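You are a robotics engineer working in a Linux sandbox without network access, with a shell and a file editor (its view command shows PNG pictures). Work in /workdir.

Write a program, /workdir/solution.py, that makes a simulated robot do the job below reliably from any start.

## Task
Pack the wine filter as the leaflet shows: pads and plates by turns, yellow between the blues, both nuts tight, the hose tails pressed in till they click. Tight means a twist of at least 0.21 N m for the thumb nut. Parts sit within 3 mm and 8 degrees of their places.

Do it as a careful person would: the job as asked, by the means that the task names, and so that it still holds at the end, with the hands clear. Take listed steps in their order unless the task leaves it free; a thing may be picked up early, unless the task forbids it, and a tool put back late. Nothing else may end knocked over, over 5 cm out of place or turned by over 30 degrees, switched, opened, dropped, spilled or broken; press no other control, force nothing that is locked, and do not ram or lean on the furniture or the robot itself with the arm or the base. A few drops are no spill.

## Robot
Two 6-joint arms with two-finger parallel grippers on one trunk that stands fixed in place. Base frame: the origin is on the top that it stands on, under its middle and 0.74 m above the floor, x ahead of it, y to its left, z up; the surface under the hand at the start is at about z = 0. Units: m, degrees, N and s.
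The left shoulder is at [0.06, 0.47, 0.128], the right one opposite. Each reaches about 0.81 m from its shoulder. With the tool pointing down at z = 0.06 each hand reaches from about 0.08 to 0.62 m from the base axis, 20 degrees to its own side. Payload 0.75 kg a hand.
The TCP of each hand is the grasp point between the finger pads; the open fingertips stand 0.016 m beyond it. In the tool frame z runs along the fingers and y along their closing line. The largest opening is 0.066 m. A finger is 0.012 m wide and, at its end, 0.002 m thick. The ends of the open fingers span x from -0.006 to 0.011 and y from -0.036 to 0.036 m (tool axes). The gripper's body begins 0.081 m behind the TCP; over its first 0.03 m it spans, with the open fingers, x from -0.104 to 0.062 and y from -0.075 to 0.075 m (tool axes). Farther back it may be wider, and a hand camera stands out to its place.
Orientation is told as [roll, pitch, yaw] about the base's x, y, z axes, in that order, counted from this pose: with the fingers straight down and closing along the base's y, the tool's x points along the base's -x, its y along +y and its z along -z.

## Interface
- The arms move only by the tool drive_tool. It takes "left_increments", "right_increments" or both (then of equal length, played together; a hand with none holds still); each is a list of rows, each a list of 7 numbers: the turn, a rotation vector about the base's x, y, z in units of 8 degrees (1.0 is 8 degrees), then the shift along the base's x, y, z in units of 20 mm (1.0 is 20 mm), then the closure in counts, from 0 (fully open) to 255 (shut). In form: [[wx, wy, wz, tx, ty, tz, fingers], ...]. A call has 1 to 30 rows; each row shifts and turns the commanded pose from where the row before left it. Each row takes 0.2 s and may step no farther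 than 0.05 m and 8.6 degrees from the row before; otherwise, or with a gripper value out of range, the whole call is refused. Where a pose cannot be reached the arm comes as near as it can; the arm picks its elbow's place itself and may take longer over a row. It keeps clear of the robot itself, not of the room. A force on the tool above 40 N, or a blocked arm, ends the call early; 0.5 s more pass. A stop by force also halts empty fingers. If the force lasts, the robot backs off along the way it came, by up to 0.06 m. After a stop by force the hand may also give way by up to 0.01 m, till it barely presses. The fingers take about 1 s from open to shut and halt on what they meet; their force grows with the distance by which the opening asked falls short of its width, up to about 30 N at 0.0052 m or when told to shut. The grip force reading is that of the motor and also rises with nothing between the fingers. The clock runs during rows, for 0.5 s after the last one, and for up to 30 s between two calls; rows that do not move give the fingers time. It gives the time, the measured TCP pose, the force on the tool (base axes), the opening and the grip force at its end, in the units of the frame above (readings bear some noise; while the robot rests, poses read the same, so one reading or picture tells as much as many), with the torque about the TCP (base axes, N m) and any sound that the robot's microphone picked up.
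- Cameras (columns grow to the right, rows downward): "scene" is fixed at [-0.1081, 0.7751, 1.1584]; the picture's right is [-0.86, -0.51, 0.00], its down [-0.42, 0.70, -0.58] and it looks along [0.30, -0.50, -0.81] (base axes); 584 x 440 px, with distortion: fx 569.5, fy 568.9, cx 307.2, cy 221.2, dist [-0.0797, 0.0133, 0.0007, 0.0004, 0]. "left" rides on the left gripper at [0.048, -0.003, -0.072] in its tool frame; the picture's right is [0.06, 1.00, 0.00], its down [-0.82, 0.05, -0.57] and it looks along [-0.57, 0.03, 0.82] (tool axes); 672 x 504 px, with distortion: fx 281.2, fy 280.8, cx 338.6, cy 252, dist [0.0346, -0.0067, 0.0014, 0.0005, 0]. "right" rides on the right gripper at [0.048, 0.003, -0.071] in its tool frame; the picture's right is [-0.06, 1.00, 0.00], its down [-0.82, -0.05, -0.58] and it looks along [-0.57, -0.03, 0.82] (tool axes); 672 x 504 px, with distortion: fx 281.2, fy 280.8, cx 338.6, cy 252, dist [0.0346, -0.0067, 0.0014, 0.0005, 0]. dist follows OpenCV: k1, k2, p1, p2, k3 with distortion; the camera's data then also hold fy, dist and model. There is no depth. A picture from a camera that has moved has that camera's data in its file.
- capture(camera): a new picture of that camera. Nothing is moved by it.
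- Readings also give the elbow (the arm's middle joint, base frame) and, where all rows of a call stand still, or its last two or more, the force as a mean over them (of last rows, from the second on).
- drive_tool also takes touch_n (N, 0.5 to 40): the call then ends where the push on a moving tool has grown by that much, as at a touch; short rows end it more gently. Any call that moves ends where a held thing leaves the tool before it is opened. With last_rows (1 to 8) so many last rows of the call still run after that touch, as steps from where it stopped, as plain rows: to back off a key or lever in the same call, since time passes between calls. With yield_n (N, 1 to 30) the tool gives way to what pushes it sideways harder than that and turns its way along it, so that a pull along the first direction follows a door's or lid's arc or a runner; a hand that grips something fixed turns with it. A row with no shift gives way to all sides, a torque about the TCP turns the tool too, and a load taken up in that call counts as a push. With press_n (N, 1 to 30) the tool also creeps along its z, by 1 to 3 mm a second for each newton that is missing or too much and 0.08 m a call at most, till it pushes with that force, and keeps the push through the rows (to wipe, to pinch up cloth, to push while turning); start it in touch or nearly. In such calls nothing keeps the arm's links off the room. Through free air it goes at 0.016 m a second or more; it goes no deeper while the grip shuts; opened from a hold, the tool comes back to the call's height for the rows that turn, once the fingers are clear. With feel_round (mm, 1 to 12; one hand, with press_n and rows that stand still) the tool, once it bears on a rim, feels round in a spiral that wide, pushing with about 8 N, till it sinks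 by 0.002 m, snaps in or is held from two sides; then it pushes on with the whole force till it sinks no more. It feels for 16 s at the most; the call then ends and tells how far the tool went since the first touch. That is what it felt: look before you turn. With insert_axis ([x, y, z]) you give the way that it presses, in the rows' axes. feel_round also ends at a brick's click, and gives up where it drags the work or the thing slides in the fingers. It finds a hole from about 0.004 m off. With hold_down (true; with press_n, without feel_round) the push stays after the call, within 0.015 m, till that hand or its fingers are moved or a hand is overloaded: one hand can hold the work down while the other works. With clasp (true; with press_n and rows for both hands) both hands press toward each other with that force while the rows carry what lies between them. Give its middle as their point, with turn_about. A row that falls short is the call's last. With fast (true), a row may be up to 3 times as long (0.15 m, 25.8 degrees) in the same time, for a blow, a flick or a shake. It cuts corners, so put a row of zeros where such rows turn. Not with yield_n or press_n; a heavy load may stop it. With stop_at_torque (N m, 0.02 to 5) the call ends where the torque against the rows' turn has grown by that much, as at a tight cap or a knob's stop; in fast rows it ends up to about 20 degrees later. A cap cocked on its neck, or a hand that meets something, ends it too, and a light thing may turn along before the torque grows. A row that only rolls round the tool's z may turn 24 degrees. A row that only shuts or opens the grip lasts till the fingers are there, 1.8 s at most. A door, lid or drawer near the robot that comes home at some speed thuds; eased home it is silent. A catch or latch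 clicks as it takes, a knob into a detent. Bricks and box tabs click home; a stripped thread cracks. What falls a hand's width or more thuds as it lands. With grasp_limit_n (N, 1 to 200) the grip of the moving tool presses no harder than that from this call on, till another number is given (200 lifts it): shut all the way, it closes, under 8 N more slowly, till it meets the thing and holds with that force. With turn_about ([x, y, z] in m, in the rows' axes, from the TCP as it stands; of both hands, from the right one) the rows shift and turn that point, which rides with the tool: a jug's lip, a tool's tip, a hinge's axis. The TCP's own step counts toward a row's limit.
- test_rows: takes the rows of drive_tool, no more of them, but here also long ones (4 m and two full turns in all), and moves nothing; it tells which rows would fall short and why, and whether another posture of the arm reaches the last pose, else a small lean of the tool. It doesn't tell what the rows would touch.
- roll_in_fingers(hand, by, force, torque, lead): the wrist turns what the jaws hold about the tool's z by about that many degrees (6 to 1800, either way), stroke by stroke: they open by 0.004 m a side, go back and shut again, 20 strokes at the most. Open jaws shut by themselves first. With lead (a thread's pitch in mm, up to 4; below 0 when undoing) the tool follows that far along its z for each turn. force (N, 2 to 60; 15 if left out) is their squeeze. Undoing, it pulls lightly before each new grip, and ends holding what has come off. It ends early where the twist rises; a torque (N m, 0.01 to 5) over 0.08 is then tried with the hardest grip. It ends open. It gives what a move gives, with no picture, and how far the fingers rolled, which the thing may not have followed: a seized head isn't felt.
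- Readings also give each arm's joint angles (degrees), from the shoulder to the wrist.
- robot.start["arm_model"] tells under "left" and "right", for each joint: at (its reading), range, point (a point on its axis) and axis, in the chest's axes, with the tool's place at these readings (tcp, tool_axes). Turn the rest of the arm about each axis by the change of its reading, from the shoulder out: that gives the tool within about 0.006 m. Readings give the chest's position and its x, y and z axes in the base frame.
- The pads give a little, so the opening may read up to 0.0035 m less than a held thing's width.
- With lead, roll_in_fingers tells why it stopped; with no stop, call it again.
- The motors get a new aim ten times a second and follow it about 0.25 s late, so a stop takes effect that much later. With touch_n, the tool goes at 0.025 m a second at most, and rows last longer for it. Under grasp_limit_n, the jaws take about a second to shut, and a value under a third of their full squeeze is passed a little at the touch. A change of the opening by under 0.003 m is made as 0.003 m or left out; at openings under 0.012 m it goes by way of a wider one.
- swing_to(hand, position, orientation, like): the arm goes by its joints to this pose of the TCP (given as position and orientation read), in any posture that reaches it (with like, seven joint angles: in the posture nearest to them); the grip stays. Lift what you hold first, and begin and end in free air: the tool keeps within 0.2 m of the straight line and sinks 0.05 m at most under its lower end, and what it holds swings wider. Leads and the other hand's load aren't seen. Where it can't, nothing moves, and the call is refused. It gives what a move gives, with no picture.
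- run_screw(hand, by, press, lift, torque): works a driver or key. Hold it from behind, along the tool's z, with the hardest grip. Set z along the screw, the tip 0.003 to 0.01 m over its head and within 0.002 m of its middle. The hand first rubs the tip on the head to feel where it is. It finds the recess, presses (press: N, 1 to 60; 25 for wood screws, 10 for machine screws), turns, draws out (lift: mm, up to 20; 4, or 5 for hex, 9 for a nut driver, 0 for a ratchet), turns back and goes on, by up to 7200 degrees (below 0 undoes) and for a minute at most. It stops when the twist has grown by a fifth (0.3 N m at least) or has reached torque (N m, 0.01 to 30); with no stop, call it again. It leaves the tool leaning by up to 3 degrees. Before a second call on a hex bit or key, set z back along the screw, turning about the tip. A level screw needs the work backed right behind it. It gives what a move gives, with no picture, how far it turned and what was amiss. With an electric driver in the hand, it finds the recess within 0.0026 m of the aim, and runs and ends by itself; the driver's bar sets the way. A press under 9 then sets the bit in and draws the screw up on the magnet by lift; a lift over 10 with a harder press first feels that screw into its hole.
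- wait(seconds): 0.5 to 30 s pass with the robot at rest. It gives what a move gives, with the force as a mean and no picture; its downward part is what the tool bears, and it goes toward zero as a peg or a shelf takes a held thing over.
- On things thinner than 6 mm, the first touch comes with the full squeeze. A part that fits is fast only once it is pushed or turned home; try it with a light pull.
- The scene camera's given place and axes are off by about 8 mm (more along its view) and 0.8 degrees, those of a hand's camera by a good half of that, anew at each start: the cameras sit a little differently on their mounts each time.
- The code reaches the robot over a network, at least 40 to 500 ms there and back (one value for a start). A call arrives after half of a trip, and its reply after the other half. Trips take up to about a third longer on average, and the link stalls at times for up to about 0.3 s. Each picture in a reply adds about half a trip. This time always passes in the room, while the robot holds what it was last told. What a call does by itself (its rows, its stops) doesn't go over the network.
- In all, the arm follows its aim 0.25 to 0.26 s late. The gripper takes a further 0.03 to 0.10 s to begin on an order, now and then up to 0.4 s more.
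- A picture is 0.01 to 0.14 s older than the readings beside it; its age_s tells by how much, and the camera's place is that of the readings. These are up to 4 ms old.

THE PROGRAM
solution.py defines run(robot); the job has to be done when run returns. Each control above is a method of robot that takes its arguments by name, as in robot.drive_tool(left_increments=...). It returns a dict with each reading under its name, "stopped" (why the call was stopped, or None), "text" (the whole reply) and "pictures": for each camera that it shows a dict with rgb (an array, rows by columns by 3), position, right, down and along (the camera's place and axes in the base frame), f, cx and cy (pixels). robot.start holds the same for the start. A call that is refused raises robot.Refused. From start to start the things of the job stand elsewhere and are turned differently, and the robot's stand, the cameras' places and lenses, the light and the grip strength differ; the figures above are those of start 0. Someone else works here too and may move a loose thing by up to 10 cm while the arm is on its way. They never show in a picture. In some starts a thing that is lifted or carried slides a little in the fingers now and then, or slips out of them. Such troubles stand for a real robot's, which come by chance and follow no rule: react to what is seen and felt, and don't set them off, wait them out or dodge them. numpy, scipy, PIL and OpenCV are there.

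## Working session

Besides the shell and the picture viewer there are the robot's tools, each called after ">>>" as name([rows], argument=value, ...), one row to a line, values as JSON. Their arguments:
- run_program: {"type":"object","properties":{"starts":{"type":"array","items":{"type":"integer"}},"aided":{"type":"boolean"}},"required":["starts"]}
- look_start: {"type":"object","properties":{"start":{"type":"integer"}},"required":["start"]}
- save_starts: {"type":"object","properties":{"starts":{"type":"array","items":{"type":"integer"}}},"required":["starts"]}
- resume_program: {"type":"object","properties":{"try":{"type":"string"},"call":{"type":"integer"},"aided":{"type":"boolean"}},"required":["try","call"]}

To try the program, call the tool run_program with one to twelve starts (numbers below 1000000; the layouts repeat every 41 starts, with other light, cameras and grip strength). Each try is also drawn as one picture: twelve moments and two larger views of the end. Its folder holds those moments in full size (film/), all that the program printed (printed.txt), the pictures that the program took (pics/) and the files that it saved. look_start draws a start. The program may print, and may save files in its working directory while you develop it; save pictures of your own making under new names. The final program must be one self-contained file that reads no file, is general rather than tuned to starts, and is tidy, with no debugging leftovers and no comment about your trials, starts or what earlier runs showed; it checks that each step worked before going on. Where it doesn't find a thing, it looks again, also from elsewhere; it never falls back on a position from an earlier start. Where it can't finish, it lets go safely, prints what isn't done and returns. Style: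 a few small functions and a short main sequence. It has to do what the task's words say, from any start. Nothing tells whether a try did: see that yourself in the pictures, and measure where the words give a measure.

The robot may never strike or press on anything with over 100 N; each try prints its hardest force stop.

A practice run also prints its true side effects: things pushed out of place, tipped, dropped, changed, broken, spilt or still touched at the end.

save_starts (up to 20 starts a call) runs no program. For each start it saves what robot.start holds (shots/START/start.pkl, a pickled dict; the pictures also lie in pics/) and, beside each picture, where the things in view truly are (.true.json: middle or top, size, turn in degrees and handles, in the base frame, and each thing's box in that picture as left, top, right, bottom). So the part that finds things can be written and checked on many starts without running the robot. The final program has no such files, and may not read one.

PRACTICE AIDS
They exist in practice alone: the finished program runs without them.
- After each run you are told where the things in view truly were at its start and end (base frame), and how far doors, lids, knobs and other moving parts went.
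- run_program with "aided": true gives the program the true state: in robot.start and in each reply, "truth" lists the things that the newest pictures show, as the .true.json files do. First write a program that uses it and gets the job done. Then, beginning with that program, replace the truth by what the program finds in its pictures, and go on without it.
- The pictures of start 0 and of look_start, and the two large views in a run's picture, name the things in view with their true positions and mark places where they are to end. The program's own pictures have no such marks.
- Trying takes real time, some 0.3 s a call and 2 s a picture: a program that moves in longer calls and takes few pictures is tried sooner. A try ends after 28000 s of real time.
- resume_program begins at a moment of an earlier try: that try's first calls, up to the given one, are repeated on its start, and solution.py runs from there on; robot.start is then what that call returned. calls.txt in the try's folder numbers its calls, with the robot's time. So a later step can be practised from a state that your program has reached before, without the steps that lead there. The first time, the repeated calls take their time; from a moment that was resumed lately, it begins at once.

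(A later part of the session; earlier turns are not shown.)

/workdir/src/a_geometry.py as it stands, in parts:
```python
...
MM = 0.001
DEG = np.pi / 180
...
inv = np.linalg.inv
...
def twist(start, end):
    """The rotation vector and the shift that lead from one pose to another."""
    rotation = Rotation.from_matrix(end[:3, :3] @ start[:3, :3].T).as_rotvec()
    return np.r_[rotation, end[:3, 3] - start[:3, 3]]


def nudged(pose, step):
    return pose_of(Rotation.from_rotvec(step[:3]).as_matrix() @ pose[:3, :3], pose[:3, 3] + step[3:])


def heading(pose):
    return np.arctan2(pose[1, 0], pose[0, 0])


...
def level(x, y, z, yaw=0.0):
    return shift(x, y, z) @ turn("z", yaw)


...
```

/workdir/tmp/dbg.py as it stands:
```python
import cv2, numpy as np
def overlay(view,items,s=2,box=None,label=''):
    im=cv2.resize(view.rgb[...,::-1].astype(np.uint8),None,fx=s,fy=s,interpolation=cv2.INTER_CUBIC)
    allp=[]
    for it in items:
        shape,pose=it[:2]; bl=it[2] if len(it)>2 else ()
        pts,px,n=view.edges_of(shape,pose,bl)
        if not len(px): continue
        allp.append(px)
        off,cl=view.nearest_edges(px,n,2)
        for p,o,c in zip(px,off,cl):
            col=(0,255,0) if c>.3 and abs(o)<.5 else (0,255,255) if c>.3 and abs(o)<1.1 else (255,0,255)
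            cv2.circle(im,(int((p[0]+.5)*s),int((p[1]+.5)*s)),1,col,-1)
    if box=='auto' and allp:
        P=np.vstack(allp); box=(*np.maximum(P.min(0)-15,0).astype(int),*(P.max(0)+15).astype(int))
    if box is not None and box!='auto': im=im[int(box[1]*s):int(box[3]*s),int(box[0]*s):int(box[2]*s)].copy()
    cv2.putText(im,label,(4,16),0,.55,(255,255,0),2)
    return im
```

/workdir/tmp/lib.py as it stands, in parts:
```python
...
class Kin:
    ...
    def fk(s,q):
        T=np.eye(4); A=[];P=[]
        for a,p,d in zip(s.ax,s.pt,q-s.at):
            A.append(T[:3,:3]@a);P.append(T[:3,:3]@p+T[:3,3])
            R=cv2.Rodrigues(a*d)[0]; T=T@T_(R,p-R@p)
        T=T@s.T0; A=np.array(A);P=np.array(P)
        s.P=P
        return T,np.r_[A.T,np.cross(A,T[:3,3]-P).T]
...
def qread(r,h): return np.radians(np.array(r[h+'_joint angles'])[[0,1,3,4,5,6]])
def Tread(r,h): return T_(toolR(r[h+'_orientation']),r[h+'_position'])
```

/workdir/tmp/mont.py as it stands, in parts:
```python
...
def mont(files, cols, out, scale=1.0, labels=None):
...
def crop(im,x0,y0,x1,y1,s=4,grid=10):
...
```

View /workdir/tmp/m0.png

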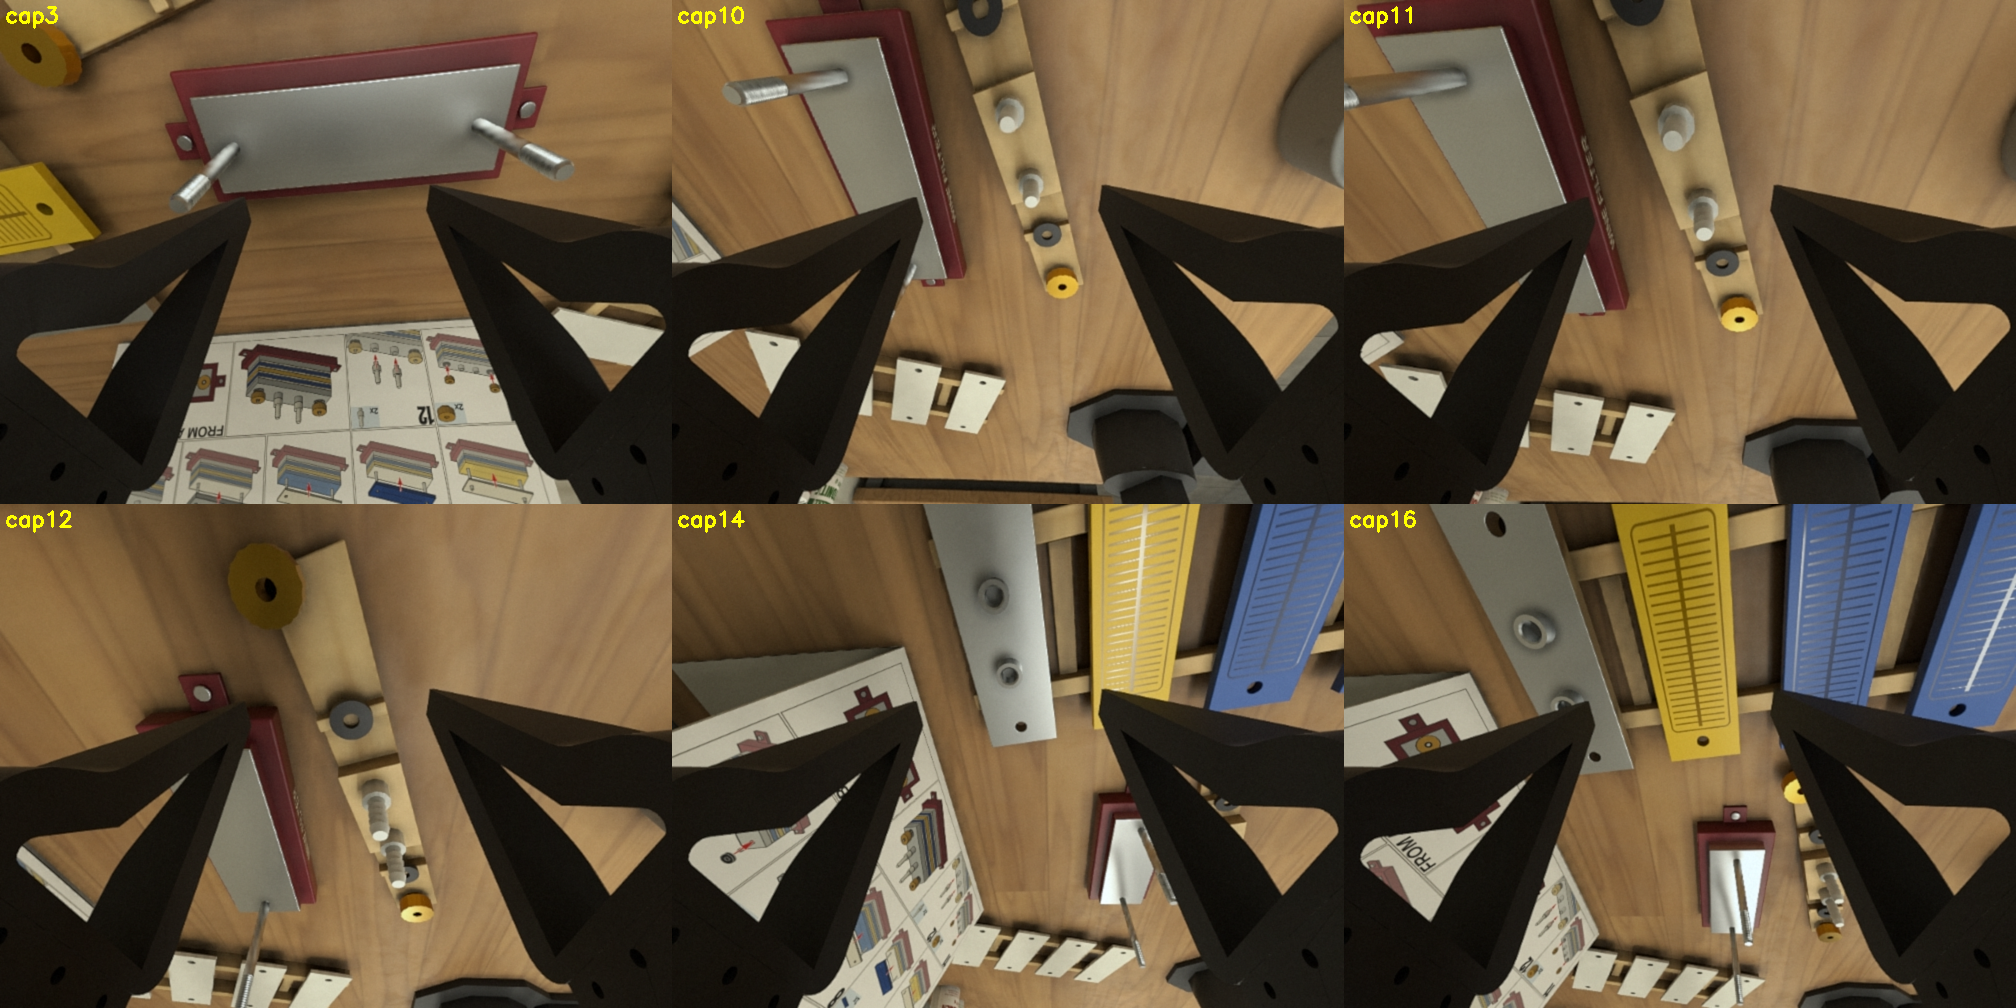

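```bash
cd /workdir; cat > tmp/an3.py <<'E'
import sys; sys.path.insert(0,'tmp')
from t1 import *
K=pickle.load(open('tmp/kin.pkl','rb'))
for (st,h),(S,M,G,o) in K.items():
    if st==2: continue
    print('---',st,h)
    ref=None
    for tag,r,CF,sup,spr,Cr in o:
        T=Tread(r,h)
        F=T@M@inv(CF)   # filter pose as seen in read frame
        Tf=CF@inv(M)    # tool in filter frame
        if ref is None: ref=F; print('F',twist(G,F)[:3]/DEG,F[:3,3]/MM)
        e=twist(T,ref@Tf)
        print(f'{tag:6s}',np.round(qread(r,h)/DEG,0),e[:3]/DEG,e[3:]/MM,round(sup,2))
E
python3 tmp/an3.py
```

```text
--- 0 left
F [-0.65  1.72  0.03] [321.55  38.64   2.55]
home   [ 53.  18.  84.   7.  72. -39.] [-0.  0.  0.] [0. 0. 0.] 0.81
step0  [ 53.  19.  83.   7.  72. -39.] [-0.04  0.15  0.06] [0.27 0.26 0.09] 0.81
step0  [ 53.  18.  84.   7.  71. -39.] [0.   0.08 0.1 ] [-0.26  0.13  0.27] 0.81
step1  [ 53.  18.  85.   7.  71. -39.] [-0.04  0.06 -0.01] [-0.02  0.27 -0.05] 0.82
step1  [ 53.  19.  84.   7.  71. -39.] [0.   0.07 0.05] [0.12 0.15 0.05] 0.81
step2  [ 53.  19.  84.   7.  72. -39.] [-0.07  0.11  0.03] [-0.1   0.06  0.08] 0.82
step2  [ 53.  19.  84.   7.  71. -39.] [-0.05  0.08  0.01] [-0.37  0.    0.26] 0.82
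rot0   [ 53.  19.  84.   7.  72. -39.] [-0.03  0.12  0.01] [-0.14  0.07  0.07] 0.81
rot0   [ 53.  18.  85.   7.  70. -39.] [-0.03  0.07  0.04] [-0.01  0.17  0.06] 0.82
rot1   [ 53.  19.  84.   8.  71. -39.] [-0.06  0.16  0.  ] [0.02 0.13 0.31] 0.8
rot1   [ 53.  18.  85.   7.  71. -39.] [-0.1   0.04 -0.06] [-0.2   0.18  0.32] 0.82
rot2   [ 53.  18.  85.   7.  71. -39.] [-0.01  0.04 -0.  ] [-0.06  0.2   0.18] 0.81
rot2   [ 53.  18.  84.   7.  71. -39.] [-0.11  0.08  0.04] [-0.02  0.11  0.15] 0.81
rand   [ 52.  16.  91.  17.  60. -49.] [0.07 0.02 0.04] [-0.99 -0.17  0.32] 0.75
rand   [ 54.  16.  86.  10.  69. -44.] [-0.08 -0.07  0.07] [0.09 0.23 0.54] 0.79
rand   [ 52.  18.  81.   9.  72. -37.] [-0.15  0.08  0.16] [ 0.62  0.56 -0.55] 0.78
rand   [55. 20. 80. -0. 80. 52.] [0.17 0.67 0.08] [-0.5  -1.42  1.51] 0.7
rand   [ 53.  21.  80.   7.  75. -47.] [-0.06  0.2   0.02] [ 0.43  0.3  -0.22] 0.8
rand   [ 53.  20.  81.   9.  72. -42.] [-0.19  0.12  0.1 ] [ 0.55  0.1  -0.51] 0.75
rand   [ 54.  20.  83.   7.  70. -34.] [-0.06 -0.05  0.03] [-0.27 -0.06  0.58] 0.8
rand   [56. 26. 68.  1. 88.  5.] [-0.01 -0.04  0.12] [-0.18 -0.2   0.61] 0.69
rand   [ 50.  13.  91.  16.  59. -41.] [0.15 0.11 0.08] [-0.09  0.52 -0.39] 0.8
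rand   [56. 23. 75.  1. 82. 15.] [0.02 0.23 0.08] [-0.17 -0.55  0.5 ] 0.68
rand   [ 50.  12.  95.  18.  58. -47.] [0.09 0.04 0.06] [-0.78  0.17 -0.01] 0.78
rand   [ 48.  12.  93.  26.  59. -60.] [-0.31  0.02  0.21] [-0.18  2.01 -1.01] 0.8
rand   [56. 28. 64.  1. 91. 15.] [ 0.   -0.66  0.18] [-1.73 -0.06  0.1 ] 0.65
rand   [ 47.  12.  96.  26.  55. -57.] [0.33 0.09 0.07] [-0.85 -0.81 -1.  ] 0.77
rand   [56. 18. 80. -4. 79. 55.] [0.08 0.72 0.14] [ 0.18 -1.48  1.97] 0.71
rand   [ 52.  15.  88.  15.  64. -46.] [-0.03  0.11  0.14] [ 0.37  0.14 -0.15] 0.78
--- 0 right
F [-1.03  2.3  -1.24] [322.92  29.93   2.85]
home   [ 57.  27.  69.   7.  76. -34.] [ 0.  0. -0.] [ 0. -0. -0.] 0.85
step0  [ 57.  28.  68.   7.  76. -34.] [ 0.02 -0.01 -0.04] [ 0.04 -0.21 -0.13] 0.85
step0  [ 57.  28.  69.   7.  76. -34.] [ 0.03 -0.05 -0.01] [-0.   -0.47 -0.14] 0.86
step1  [ 58.  29.  68.   7.  77. -34.] [0.05 0.   0.04] [-0.35 -0.45 -0.27] 0.86
step1  [ 57.  28.  69.   7.  76. -34.] [-0.05  0.06 -0.01] [ 0.32 -0.14 -0.23] 0.85
step2  [ 57.  28.  68.   7.  77. -34.] [ 0.04  0.03 -0.02] [ 0.49 -0.31 -0.04] 0.86
step2  [ 57.  28.  69.   7.  76. -34.] [-0.02  0.03  0.08] [ 0.18 -0.52 -0.17] 0.86
rot0   [ 57.  28.  69.   7.  76. -34.] [0.05 0.03 0.01] [-0.03 -0.35 -0.35] 0.84
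rot0   [ 58.  29.  68.   6.  77. -34.] [0.1  0.05 0.01] [-0.08 -0.31 -0.1 ] 0.84
rot1   [ 57.  29.  68.   7.  77. -34.] [ 0.07 -0.03 -0.  ] [ 0.04 -0.37 -0.11] 0.86
rot1   [ 57.  28.  69.   7.  76. -34.] [ 0.01  0.04 -0.01] [-0.12 -0.5  -0.05] 0.84
rot2   [ 57.  28.  68.   7.  77. -34.] [0.08 0.   0.05] [-0.05 -0.26 -0.36] 0.85
rot2   [ 57.  28.  68.   7.  76. -34.] [-0.01 -0.02  0.06] [-0.14 -0.43 -0.18] 0.84
rand   [ 57.  34.  56.   4.  88. -41.] [ 0.13  0.11 -0.03] [ 0.71 -0.01 -1.31] 0.78
rand   [58. 34. 55.  1. 92. 51.] [0.12 0.52 0.12] [-0.1   1.43 -0.98] 0.75
rand   [60. 34. 59. -0. 85. 19.] [0.51 0.3  0.33] [-2.99  0.01  3.6 ] 0.61
rand   [59. 38. 50.  2. 94. 61.] [0.19 0.78 0.04] [-0.12  1.43 -0.19] 0.71
rand   [ 52.  24.  80.  25.  60. -57.] [-0.64 -0.07 -0.62] [ 1.22 -2.42  0.38] 0.78
rand   [ 54.  18.  87.  19.  53. -38.] [-0.48 -0.15 -0.43] [ 0.59 -1.81  1.82] 0.86
rand   [ 55.  19.  85.  21.  57. -45.] [-0.37 -0.15 -0.59] [ 0.76 -1.69  1.45] 0.85
rand   [59. 38. 51.  0. 90. 22.] [-0.05 -1.18  0.17] [-3.26  0.99 -1.76] 0.63
rand   [ 55.  27.  69.  10.  74. -36.] [-0.11  0.04 -0.1 ] [ 0.82 -0.19 -0.46] 0.87
rand   [61. 35. 55.  0. 87. 12.] [-0.05  0.4   0.  ] [-0.47  1.18  0.05] 0.68
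rand   [ 52.  25.  77.  21.  62. -52.] [-0.59  0.01 -0.57] [ 0.98 -2.07  0.14] 0.81
rand   [ 57.  26.  73.   9.  65. -26.] [-0.11  0.08 -0.09] [ 0.26 -0.86  0.38] 0.82
rand   [ 52.  23.  78.  18.  63. -46.] [-0.45 -0.11 -0.39] [ 1.1  -1.86  0.38] 0.81
rand   [ 56.  26.  69.  10.  77. -44.] [-0.    0.02 -0.14] [ 1.2  -0.31 -0.24] 0.84
rand   [ 52.  22.  78.  21.  64. -51.] [-0.45 -0.13 -0.55] [ 1.37 -1.58  0.56] 0.83
rand   [61. 35. 56. -1. 86. 22.] [-0.04 -0.76  0.1 ] [-4.2   1.35  1.05] 0.63
--- 4 left
F [-1.95  0.69  0.67] [337.02  17.4    5.18]
home   [ 54.  21.  79.   7.  73. -38.] [-0. -0. -0.] [0. 0. 0.] 0.72
step0  [ 54.  22.  79.   7.  73. -38.] [0.19 0.15 0.1 ] [ 0.41 -0.87  0.34] 0.78
step0  [ 55.  22.  79.   7.  72. -37.] [0.27 0.17 0.07] [ 0.2  -0.75  0.33] 0.79
step1  [ 54.  21.  80.   7.  72. -37.] [0.25 0.16 0.1 ] [ 0.37 -1.    0.14] 0.76
step1  [ 54.  22.  78.   7.  73. -37.] [0.26 0.16 0.02] [ 0.3  -0.93  0.43] 0.77
step2  [ 54.  22.  78.   7.  73. -37.] [0.22 0.12 0.04] [ 0.17 -1.02  0.42] 0.79
step2  [ 54.  22.  79.   7.  72. -37.] [0.22 0.14 0.08] [ 0.2  -1.42  0.24] 0.8
rot0   [ 54.  22.  78.   7.  73. -37.] [0.29 0.12 0.06] [ 0.2  -1.01  0.29] 0.81
rot0   [ 54.  22.  79.   7.  72. -38.] [0.2  0.19 0.11] [ 0.52 -0.85  0.2 ] 0.78
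rot1   [ 54.  22.  78.   7.  73. -38.] [0.33 0.12 0.08] [ 0.42 -0.9   0.48] 0.78
rot1   [ 54.  22.  79.   7.  72. -37.] [0.22 0.14 0.1 ] [ 0.32 -0.75  0.43] 0.77
rot2   [ 54.  22.  79.   7.  72. -37.] [0.31 0.14 0.09] [ 0.31 -1.03  0.35] 0.79
rot2   [ 54.  22.  79.   7.  73. -38.] [0.23 0.2  0.03] [ 0.43 -0.98  0.27] 0.78
rand   [ 53.  19.  87.  16.  61. -47.] [-0.11  0.54 -0.33] [-1.41 -0.68 -0.8 ] 0.8
rand   [ 55.  19.  81.  10.  71. -42.] [ 0.11  0.08 -0.04] [-0.13 -0.71 -0.83] 0.75
rand   [ 53.  21.  76.   8.  73. -35.] [0.22 0.3  0.16] [ 0.01 -0.52 -0.23] 0.79
rand   [56. 24. 74. -0. 82. 53.] [ 0.96 -0.63  0.33] [ 0.01 -1.71 -0.08] 0.67
rand   [ 54.  24.  74.   6.  77. -45.] [0.24 0.05 0.12] [ 0.67 -0.92  0.86] 0.82
rand   [ 54.  24.  75.   9.  74. -41.] [ 0.27  0.35 -0.02] [ 0.27 -0.99  0.1 ] 0.83
rand   [ 55.  24.  77.   7.  72. -32.] [0.3  0.13 0.14] [-0.07 -1.06  0.8 ] 0.79
rand   [57. 31. 61.  1. 91.  7.] [ 0.54 -0.23  0.42] [ 0.9  -0.9   2.75] 0.72
rand   [ 51.  16.  86.  15.  60. -39.] [ 0.39  0.72 -0.14] [-1.3  -1.69 -1.37] 0.81
rand   [58. 27. 70.  1. 84. 16.] [0.63 0.49 0.27] [ 1.54 -1.29  4.25] 0.58
rand   [ 52.  15.  90.  18.  59. -45.] [ 0.14  0.76 -0.36] [-1.27 -1.39 -1.91] 0.8
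rand   [ 50.  15.  89.  25.  59. -57.] [-0.36  0.88 -0.65] [-2.    0.78 -2.36] 0.82
rand   [57. 33. 56.  2. 94. 17.] [ 0.82 -0.64  0.44] [ 0.13 -1.22  2.7 ] 0.67
rand   [ 49.  15.  92.  25.  56. -55.] [ 0.27  1.05 -0.5 ] [-2.58 -2.6  -1.81] 0.82
rand   [57. 22. 75. -3. 81. 55.] [ 0.5  -0.21  0.34] [ 1.56 -0.91  0.97] 0.76
rand   [ 53.  19.  83.  14.  65. -44.] [ 0.42  0.56 -0.07] [-0.97 -1.01  0.13] 0.79
--- 4 right
F [ 2.53  3.81 -3.33] [337.75  32.06   3.51]
home   [ 56.  24.  74.   7.  75. -36.] [ 0. -0. -0.] [ 0.  0. -0.] 0.79
step0  [ 56.  26.  73.   7.  75. -36.] [-0.06 -0.01  0.05] [-0.02 -0.36 -0.29] 0.76
step0  [ 56.  25.  74.   7.  74. -36.] [0.04 0.04 0.07] [-0.4   0.13 -0.02] 0.78
step1  [ 56.  26.  73.   7.  75. -36.] [-0.19  0.11  0.07] [-0.38 -0.27  1.  ] 0.8
step1  [ 55.  25.  74.   7.  74. -36.] [-0.04  0.06  0.09] [-0.23 -0.13 -0.37] 0.77
step2  [ 55.  25.  73.   7.  75. -36.] [-0.02 -0.08  0.04] [ 0.16 -0.45 -0.44] 0.76
step2  [ 56.  25.  74.   7.  74. -36.] [-0.07  0.03  0.16] [-0.12 -0.07 -0.04] 0.79
rot0   [ 55.  25.  74.   7.  74. -36.] [-0.09  0.03  0.17] [-0.21 -0.04 -0.24] 0.79
rot0   [ 56.  26.  73.   7.  74. -36.] [ 0.05 -0.    0.16] [-0.24  0.48 -0.06] 0.79
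rot1   [ 55.  26.  73.   7.  74. -36.] [ 0.   -0.01  0.11] [-0.46  0.26 -0.21] 0.78
rot1   [ 56.  25.  74.   7.  74. -36.] [-0.06  0.02  0.09] [-0.21  0.36  0.23] 0.79
rot2   [ 56.  25.  73.   7.  75. -36.] [-0.27  0.14  0.1 ] [-0.18 -0.48  0.55] 0.78
rot2   [ 56.  25.  73.   7.  74. -35.] [-0.04  0.05  0.06] [ 0.04 -0.01 -0.13] 0.77
rand   [ 56.  31.  62.   4.  86. -43.] [ 0.16  0.22 -0.55] [ 1.74 -1.11 -1.26] 0.8
rand   [56. 31. 62.  1. 89. 49.] [ 0.77 -0.95 -0.7 ] [-2.11 -0.37 -0.68] 0.67
rand   [58. 31. 65. -0. 83. 17.] [ 0.65 -0.33 -0.34] [-0.14  1.11  0.81] 0.65
rand   [58. 34. 58.  2. 90. 59.] [ 0.51  0.23 -0.79] [1.54 1.91 3.03] 0.63
rand   [ 50.  21.  84.  26.  60. -60.] [-0.35 -0.35  0.59] [-3.36 -0.18 -4.97] 0.79
rand   [ 52.  15.  92.  20.  51. -41.] [-0.43 -0.5   0.71] [-4.07  0.04 -2.85] 0.88
rand   [ 53.  16.  89.  22.  56. -48.] [-0.22 -0.64  0.51] [-2.54  1.22 -1.89] 0.82
rand   [57. 34. 58.  0. 87. 21.] [ 0.35  0.15 -0.66] [ 0.54 -0.62  2.74] 0.58
rand   [ 54.  24.  74.  10.  72. -39.] [-0.45  0.08  0.07] [ 0.35 -1.71 -0.9 ] 0.7
rand   [59. 31. 62.  0. 84. 10.] [ 0.63 -0.35 -0.53] [1.51 1.27 1.63] 0.76
rand   [ 51.  22.  82.  22.  61. -55.] [ 0.7  -0.8   0.14] [-4.96 -4.87 -5.38] 0.68
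rand   [ 55.  23.  78.  10.  63. -28.] [-0.04 -0.43  0.17] [ 0.11 -0.03 -0.86] 0.89
rand   [ 51.  21.  82.  19.  62. -49.] [-0.39 -0.15  0.44] [-2.32 -1.61 -4.13] 0.77
rand   [ 54.  23.  74.  10.  75. -46.] [-0.11 -0.03 -0.05] [ 0.76 -1.92 -1.82] 0.73
rand   [ 51.  20.  83.  22.  62. -54.] [-0.32 -0.42  0.4 ] [-2.06 -0.79 -4.1 ] 0.79
rand   [60. 30. 64. -1. 83. 21.] [ 0.32  0.03 -0.52] [1.37 2.13 3.94] 0.66
```

```bash
cd /workdir; cat > tmp/an4.py <<'E'
import sys; sys.path.insert(0,'tmp')
from t1 import *
from scipy.optimize import least_squares
K=pickle.load(open('tmp/kin.pkl','rb'))
for st in (0,4):
    D={}
    for h in('left','right'):
        S,M,G,o=K[st,h]; kin=Kin(S,h)
        D[h]=(kin,M,[(qread(r,h),Tread(r,h),CF,spr,sup) for i,(tag,r,CF,sup,spr,Cr) in enumerate(o) if tag=='rand' or i in(1,5)])
    def grav(kin,q):
        T,J=kin.fk(q); P=kin.P; A=J[:3].T
        pts=[(P[2],1.0,2),(P[4],0.6,4),(T[:3,3]-0.1*T[:3,2],0.7,6)]
        g=np.zeros(6)
        for p,m,n in pts:
            for j in range(n): g[j]+=A[j]@np.cross(p-P[j],[0,0,-9.81*m])
        return g
    def res(x,show=False):
        F=level(*(G[:2,3]+x[:2]*MM),0,heading(G)+x[2]*DEG); R=[]
        for k,h in enumerate(D):
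            kin,M,O=D[h]; p=x[3+k*18:3+k*18+18]
            for q,T,CF,spr,sup in O:
                T0,J=kin.fk(q); g=grav(kin,q)
                T1,_=kin.fk(q+p[:6]*DEG+p[12:18]*g*DEG)
                Tt=T1@inv(T0)@T
                Mm=nudged(np.eye(4),np.r_[p[6:9]*DEG,p[9:12]*MM])@M
                e=twist(F,Tt@Mm@inv(CF)); R.append(e/(spr+np.r_[[.1*DEG]*3,[.3*MM]*3]))
                if show: print(h,np.round(q/DEG),e[:3]/DEG,e[3:]/MM,round(sup,2))
            R.append(p/np.r_[[1.5]*6,[.6]*3,[1.5]*3,0.1,.2,.4,1,1,1])
        return np.concatenate(R)
    s=least_squares(res,np.zeros(39),loss='soft_l1'); res(s.x,True); print(s.x[:3]); print(s.x[3:].reshape(6,6)); print(grav(kin,D['left'][2][0][0]))
E
python3 tmp/an4.py
```

```text
left [ 53.  19.  83.   7.  72. -39.] [-0.   -0.09 -0.01] [-0.07 -0.17  0.05] 0.81
left [ 53.  19.  84.   7.  72. -39.] [ 0.01 -0.05  0.02] [0.16 0.01 0.1 ] 0.82
left [ 52.  16.  91.  17.  60. -49.] [-0.07  0.05 -0.01] [ 0.2  -0.06 -0.18] 0.75
left [ 54.  16.  86.  10.  69. -44.] [0.   0.11 0.01] [-0.02 -0.19 -0.05] 0.79
left [ 52.  18.  81.   9.  72. -37.] [ 0.17 -0.01 -0.  ] [-0.01  0.32  0.29] 0.78
left [55. 20. 80. -0. 80. 52.] [-0.07 -0.23 -0.08] [ 0.22  0.06 -0.81] 0.7
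left [ 53.  21.  80.   7.  75. -47.] [-0.04 -0.16  0.05] [ 0.25 -0.29  0.26] 0.8
left [ 53.  20.  81.   9.  72. -42.] [ 0.16 -0.07  0.02] [-0.1   0.47  0.38] 0.75
left [ 54.  20.  83.   7.  70. -34.] [0.02 0.12 0.02] [-0.13 -0.   -0.24] 0.8
left [56. 26. 68.  1. 88.  5.] [0.03 0.19 0.01] [-0.17 -0.07 -0.12] 0.69
left [ 50.  13.  91.  16.  59. -41.] [-0.03  0.01  0.04] [-0.03 -0.18  0.01] 0.8
left [56. 23. 75.  1. 82. 15.] [ 0.02 -0.03 -0.03] [-0.19 -0.05  0.25] 0.68
left [ 50.  12.  95.  18.  58. -47.] [-0.01  0.05  0.02] [ 0.24  0.01 -0.09] 0.78
left [ 48.  12.  93.  26.  59. -60.] [ 0.44  0.07 -0.02] [-0.01 -0.37  0.07] 0.8
left [56. 28. 64.  1. 91. 15.] [0.07 0.87 0.02] [-0.33 -0.12  0.23] 0.65
left [ 47.  12.  96.  26.  55. -57.] [-0.17  0.03  0.02] [0.01 0.82 0.21] 0.77
left [56. 18. 80. -4. 79. 55.] [-0.01 -0.26 -0.1 ] [ 0.11  0.24 -1.09] 0.71
left [ 52.  15.  88.  15.  64. -46.] [ 0.05 -0.04 -0.02] [-0.14  0.22  0.14] 0.78
right [ 57.  28.  68.   7.  76. -34.] [-0.06  0.05  0.02] [-0.13 -0.19  0.33] 0.85
right [ 57.  28.  68.   7.  77. -34.] [-0.07  0.02 -0.01] [-0.17  0.04  0.37] 0.86
right [ 57.  34.  56.   4.  88. -41.] [-0.08 -0.08  0.01] [0.07 0.04 0.42] 0.78
right [58. 34. 55.  1. 92. 51.] [-0.02 -0.06  0.03] [-0.   -0.21  0.18] 0.75
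right [60. 34. 59. -0. 85. 19.] [-0.43  0.07 -0.1 ] [ 1.87 -0.22 -4.11] 0.61
right [59. 38. 50.  2. 94. 61.] [-0.   -0.26  0.01] [ 0.14  0.05 -0.75] 0.71
right [ 52.  24.  80.  25.  60. -57.] [ 0.1  -0.08 -0.08] [ 0.1   0.27 -0.7 ] 0.78
right [ 54.  18.  87.  19.  53. -38.] [0.06 0.09 0.02] [-0.12  0.14 -0.18] 0.86
right [ 55.  19.  85.  21.  57. -45.] [-0.    0.08  0.08] [-0.02  0.17  0.13] 0.85
right [59. 38. 51.  0. 90. 22.] [0.06 1.55 0.02] [-0.95 -0.03  1.03] 0.63
right [ 55.  27.  69.  10.  74. -36.] [-0.03 -0.03 -0.09] [ 0.16 -0.31  0.59] 0.87
right [61. 35. 55.  0. 87. 12.] [ 0.14 -0.05  0.2 ] [-0.33  0.09 -0.2 ] 0.68
right [ 52.  25.  77.  21.  62. -52.] [ 0.15 -0.13  0.02] [ 0.05  0.33 -0.36] 0.81
right [ 57.  26.  73.   9.  65. -26.] [-0.03  0.   -0.03] [-0.2   0.22  0.27] 0.82
right [ 52.  23.  78.  18.  63. -46.] [ 0.05  0.01 -0.05] [-0.19  0.22 -0.24] 0.81
right [ 56.  26.  69.  10.  77. -44.] [-0.08 -0.04 -0.06] [ 0.21 -0.03  0.59] 0.84
right [ 52.  22.  78.  21.  64. -51.] [ 0.02  0.02 -0.04] [ 0.09 -0.05 -0.4 ] 0.83
right [61. 35. 56. -1. 86. 22.] [0.14 1.18 0.17] [ 0.39  0.16 -1.13] 0.63
[ 5.88  0.55 -0.43]
[[ 0.15 -0.08 -0.   -1.36 -0.48 -0.04]
 [-0.32  0.08  0.02  1.11 -0.01  0.71]
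 [-0.    0.03 -0.02  0.47  0.56 -0.  ]
 [ 0.85  0.54 -0.39 -1.05 -2.65 -0.11]
 [ 0.17  0.23 -0.03  0.8   0.16 -0.37]
 [ 0.    0.01  0.06  0.18  0.36 -0.  ]]
[ 0.    7.27  3.82 -0.08  0.07  0.  ]
left [ 54.  22.  79.   7.  73. -38.] [ 0.04 -0.01 -0.04] [-0.28 -0.02 -0.13] 0.78
left [ 54.  22.  78.   7.  73. -37.] [ 0.01 -0.01  0.01] [-0.07  0.03 -0.03] 0.79
left [ 53.  19.  87.  16.  61. -47.] [0.29 0.07 0.02] [-0.13 -0.18  0.05] 0.8
left [ 55.  19.  81.  10.  71. -42.] [0.1  0.16 0.05] [-0.09  0.54  0.68] 0.75
left [ 53.  21.  76.   8.  73. -35.] [ 0.02 -0.05 -0.02] [ 0.28 -0.03  0.07] 0.79
left [56. 24. 74. -0. 82. 53.] [-0.17  0.5  -0.04] [-0.16 -0.31  1.3 ] 0.67
left [ 54.  24.  74.   6.  77. -45.] [-0.03  0.02  0.01] [-0.36 -0.01 -0.17] 0.82
left [ 54.  24.  75.   9.  74. -41.] [-0.03 -0.16  0.1 ] [0.08 0.12 0.33] 0.83
left [ 55.  24.  77.   7.  72. -32.] [-0.08 -0.04 -0.06] [-0.03 -0.26 -0.07] 0.79
left [57. 31. 61.  1. 91.  7.] [ 0.   -0.25 -0.02] [ 0.33  0.1  -0.18] 0.72
left [ 51.  16.  86.  15.  60. -39.] [-0.21 -0.01 -0.07] [ 0.2  -0.22 -0.05] 0.81
left [58. 27. 70.  1. 84. 16.] [-0.04 -0.89 -0.01] [ 1.25  0.16 -1.9 ] 0.58
left [ 52.  15.  90.  18.  59. -45.] [0.04 0.   0.01] [-0.04  0.14  0.34] 0.8
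left [ 50.  15.  89.  25.  59. -57.] [0.56 0.13 0.14] [-0.15 -0.28  0.15] 0.82
left [57. 33. 56.  2. 94. 17.] [-0.17  0.19  0.03] [-0.06 -0.04 -0.01] 0.67
left [ 49.  15.  92.  25.  56. -55.] [-0.14  0.05 -0.1 ] [ 0.06  0.35 -0.33] 0.82
left [57. 22. 75. -3. 81. 55.] [0.16 0.05 0.08] [-0.13  0.04 -0.01] 0.76
left [ 53.  19.  83.  14.  65. -44.] [-0.21 -0.03 -0.08] [ 0.29 -0.31 -0.68] 0.79
right [ 56.  26.  73.   7.  75. -36.] [ 0.04 -0.03 -0.07] [ 0.02  0.28 -0.04] 0.76
right [ 55.  25.  73.   7.  75. -36.] [-0.03  0.03 -0.11] [ 0.07 -0.1  -0.05] 0.76
right [ 56.  31.  62.   4.  86. -43.] [-0.22 -0.1  -0.01] [-0.18 -0.76  0.67] 0.8
right [56. 31. 62.  1. 89. 49.] [-0.25  0.67  0.08] [-0.25  0.06  0.43] 0.67
right [58. 31. 65. -0. 83. 17.] [-0.15  0.22  0.01] [-0.53 -0.28  0.67] 0.65
right [58. 34. 58.  2. 90. 59.] [ 0.25 -0.68  0.13] [ 0.73 -0.22 -1.46] 0.63
right [ 50.  21.  84.  26.  60. -60.] [ 0.05 -0.07 -0.05] [ 0.24 -0.39  0.46] 0.79
right [ 52.  15.  92.  20.  51. -41.] [ 0.1   0.06 -0.02] [-0.13  0.46 -0.06] 0.88
right [ 53.  16.  89.  22.  56. -48.] [0.02 0.12 0.04] [-0.18 -0.33 -0.16] 0.82
right [57. 34. 58.  0. 87. 21.] [ 0.12 -0.22  0.03] [ 0.49  0.26 -2.01] 0.58
right [ 54.  24.  74.  10.  72. -39.] [ 0.3  -0.18 -0.08] [ 0.21  0.95 -0.52] 0.7
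right [59. 31. 62.  0. 84. 10.] [-0.13  0.22  0.04] [-0.86 -0.5   0.55] 0.76
right [ 51.  22.  82.  22.  61. -55.] [-1.06  0.39  0.25] [ 0.37  2.03 -0.03] 0.68
right [ 55.  23.  78.  10.  63. -28.] [-0.12  0.08 -0.  ] [-0.57 -0.65 -0.05] 0.89
right [ 51.  21.  82.  19.  62. -49.] [ 0.05 -0.12 -0.06] [0.08 0.17 0.08] 0.77
right [ 54.  23.  74.  10.  75. -46.] [-0.07 -0.06 -0.1 ] [0.06 0.25 0.12] 0.73
right [ 51.  20.  83.  22.  62. -54.] [-0.01  0.04 -0.04] [-0.09 -0.49 -0.05] 0.79
right [60. 30. 64. -1. 83. 21.] [ 0.3  -0.21  0.13] [ 0.28  0.24 -0.67] 0.66
[12.09 19.65  1.87]
[[ 0.31  0.75 -0.29 -1.75  1.38  1.82]
 [-0.41 -0.23 -0.17  0.54 -0.41 -0.12]
 [-0.   -0.06  0.09  0.13 -0.25 -0.  ]
 [ 2.21  0.43 -0.18 -4.86 -0.12 -1.99]
 [-0.58 -0.07 -0.21  1.09  0.15 -0.28]
 [ 0.   -0.01 -0.08  0.53  0.68 -0.  ]]
[ 0.    7.62  3.84 -0.08  0.08  0.  ]
```

```bash
cd /workdir; cat > tmp/v2.py <<'E'
import sys; sys.path.insert(0,'tmp')
from t1 import *
L=pickle.load(open('runs/004_start0/log.pkl','rb'))
P={t:r['pictures']['right'] for t,r in L if t.startswith('cap')}
g=lambda t:np.ascontiguousarray(P[t]['rgb'][...,::-1])
mont([crop(g('cap11'),290,80,430,350,4),crop(g('cap12'),310,170,450,440,4),crop(g('cap16'),110,0,290,270,4)],3,'tmp/m0.png')
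print([t for t in P])
E
python3 tmp/v2.py
```

```text
['cap0', 'cap1', 'cap2', 'cap3', 'cap4', 'cap5', 'cap6', 'cap7', 'cap8', 'cap9', 'cap10', 'cap11', 'cap12', 'cap13', 'cap14', 'cap15', 'cap16', 'cap17', 'capg0', 'capg30', 'capg60', 'capg100', 'capg150', 'capg200', 'capg255']
```

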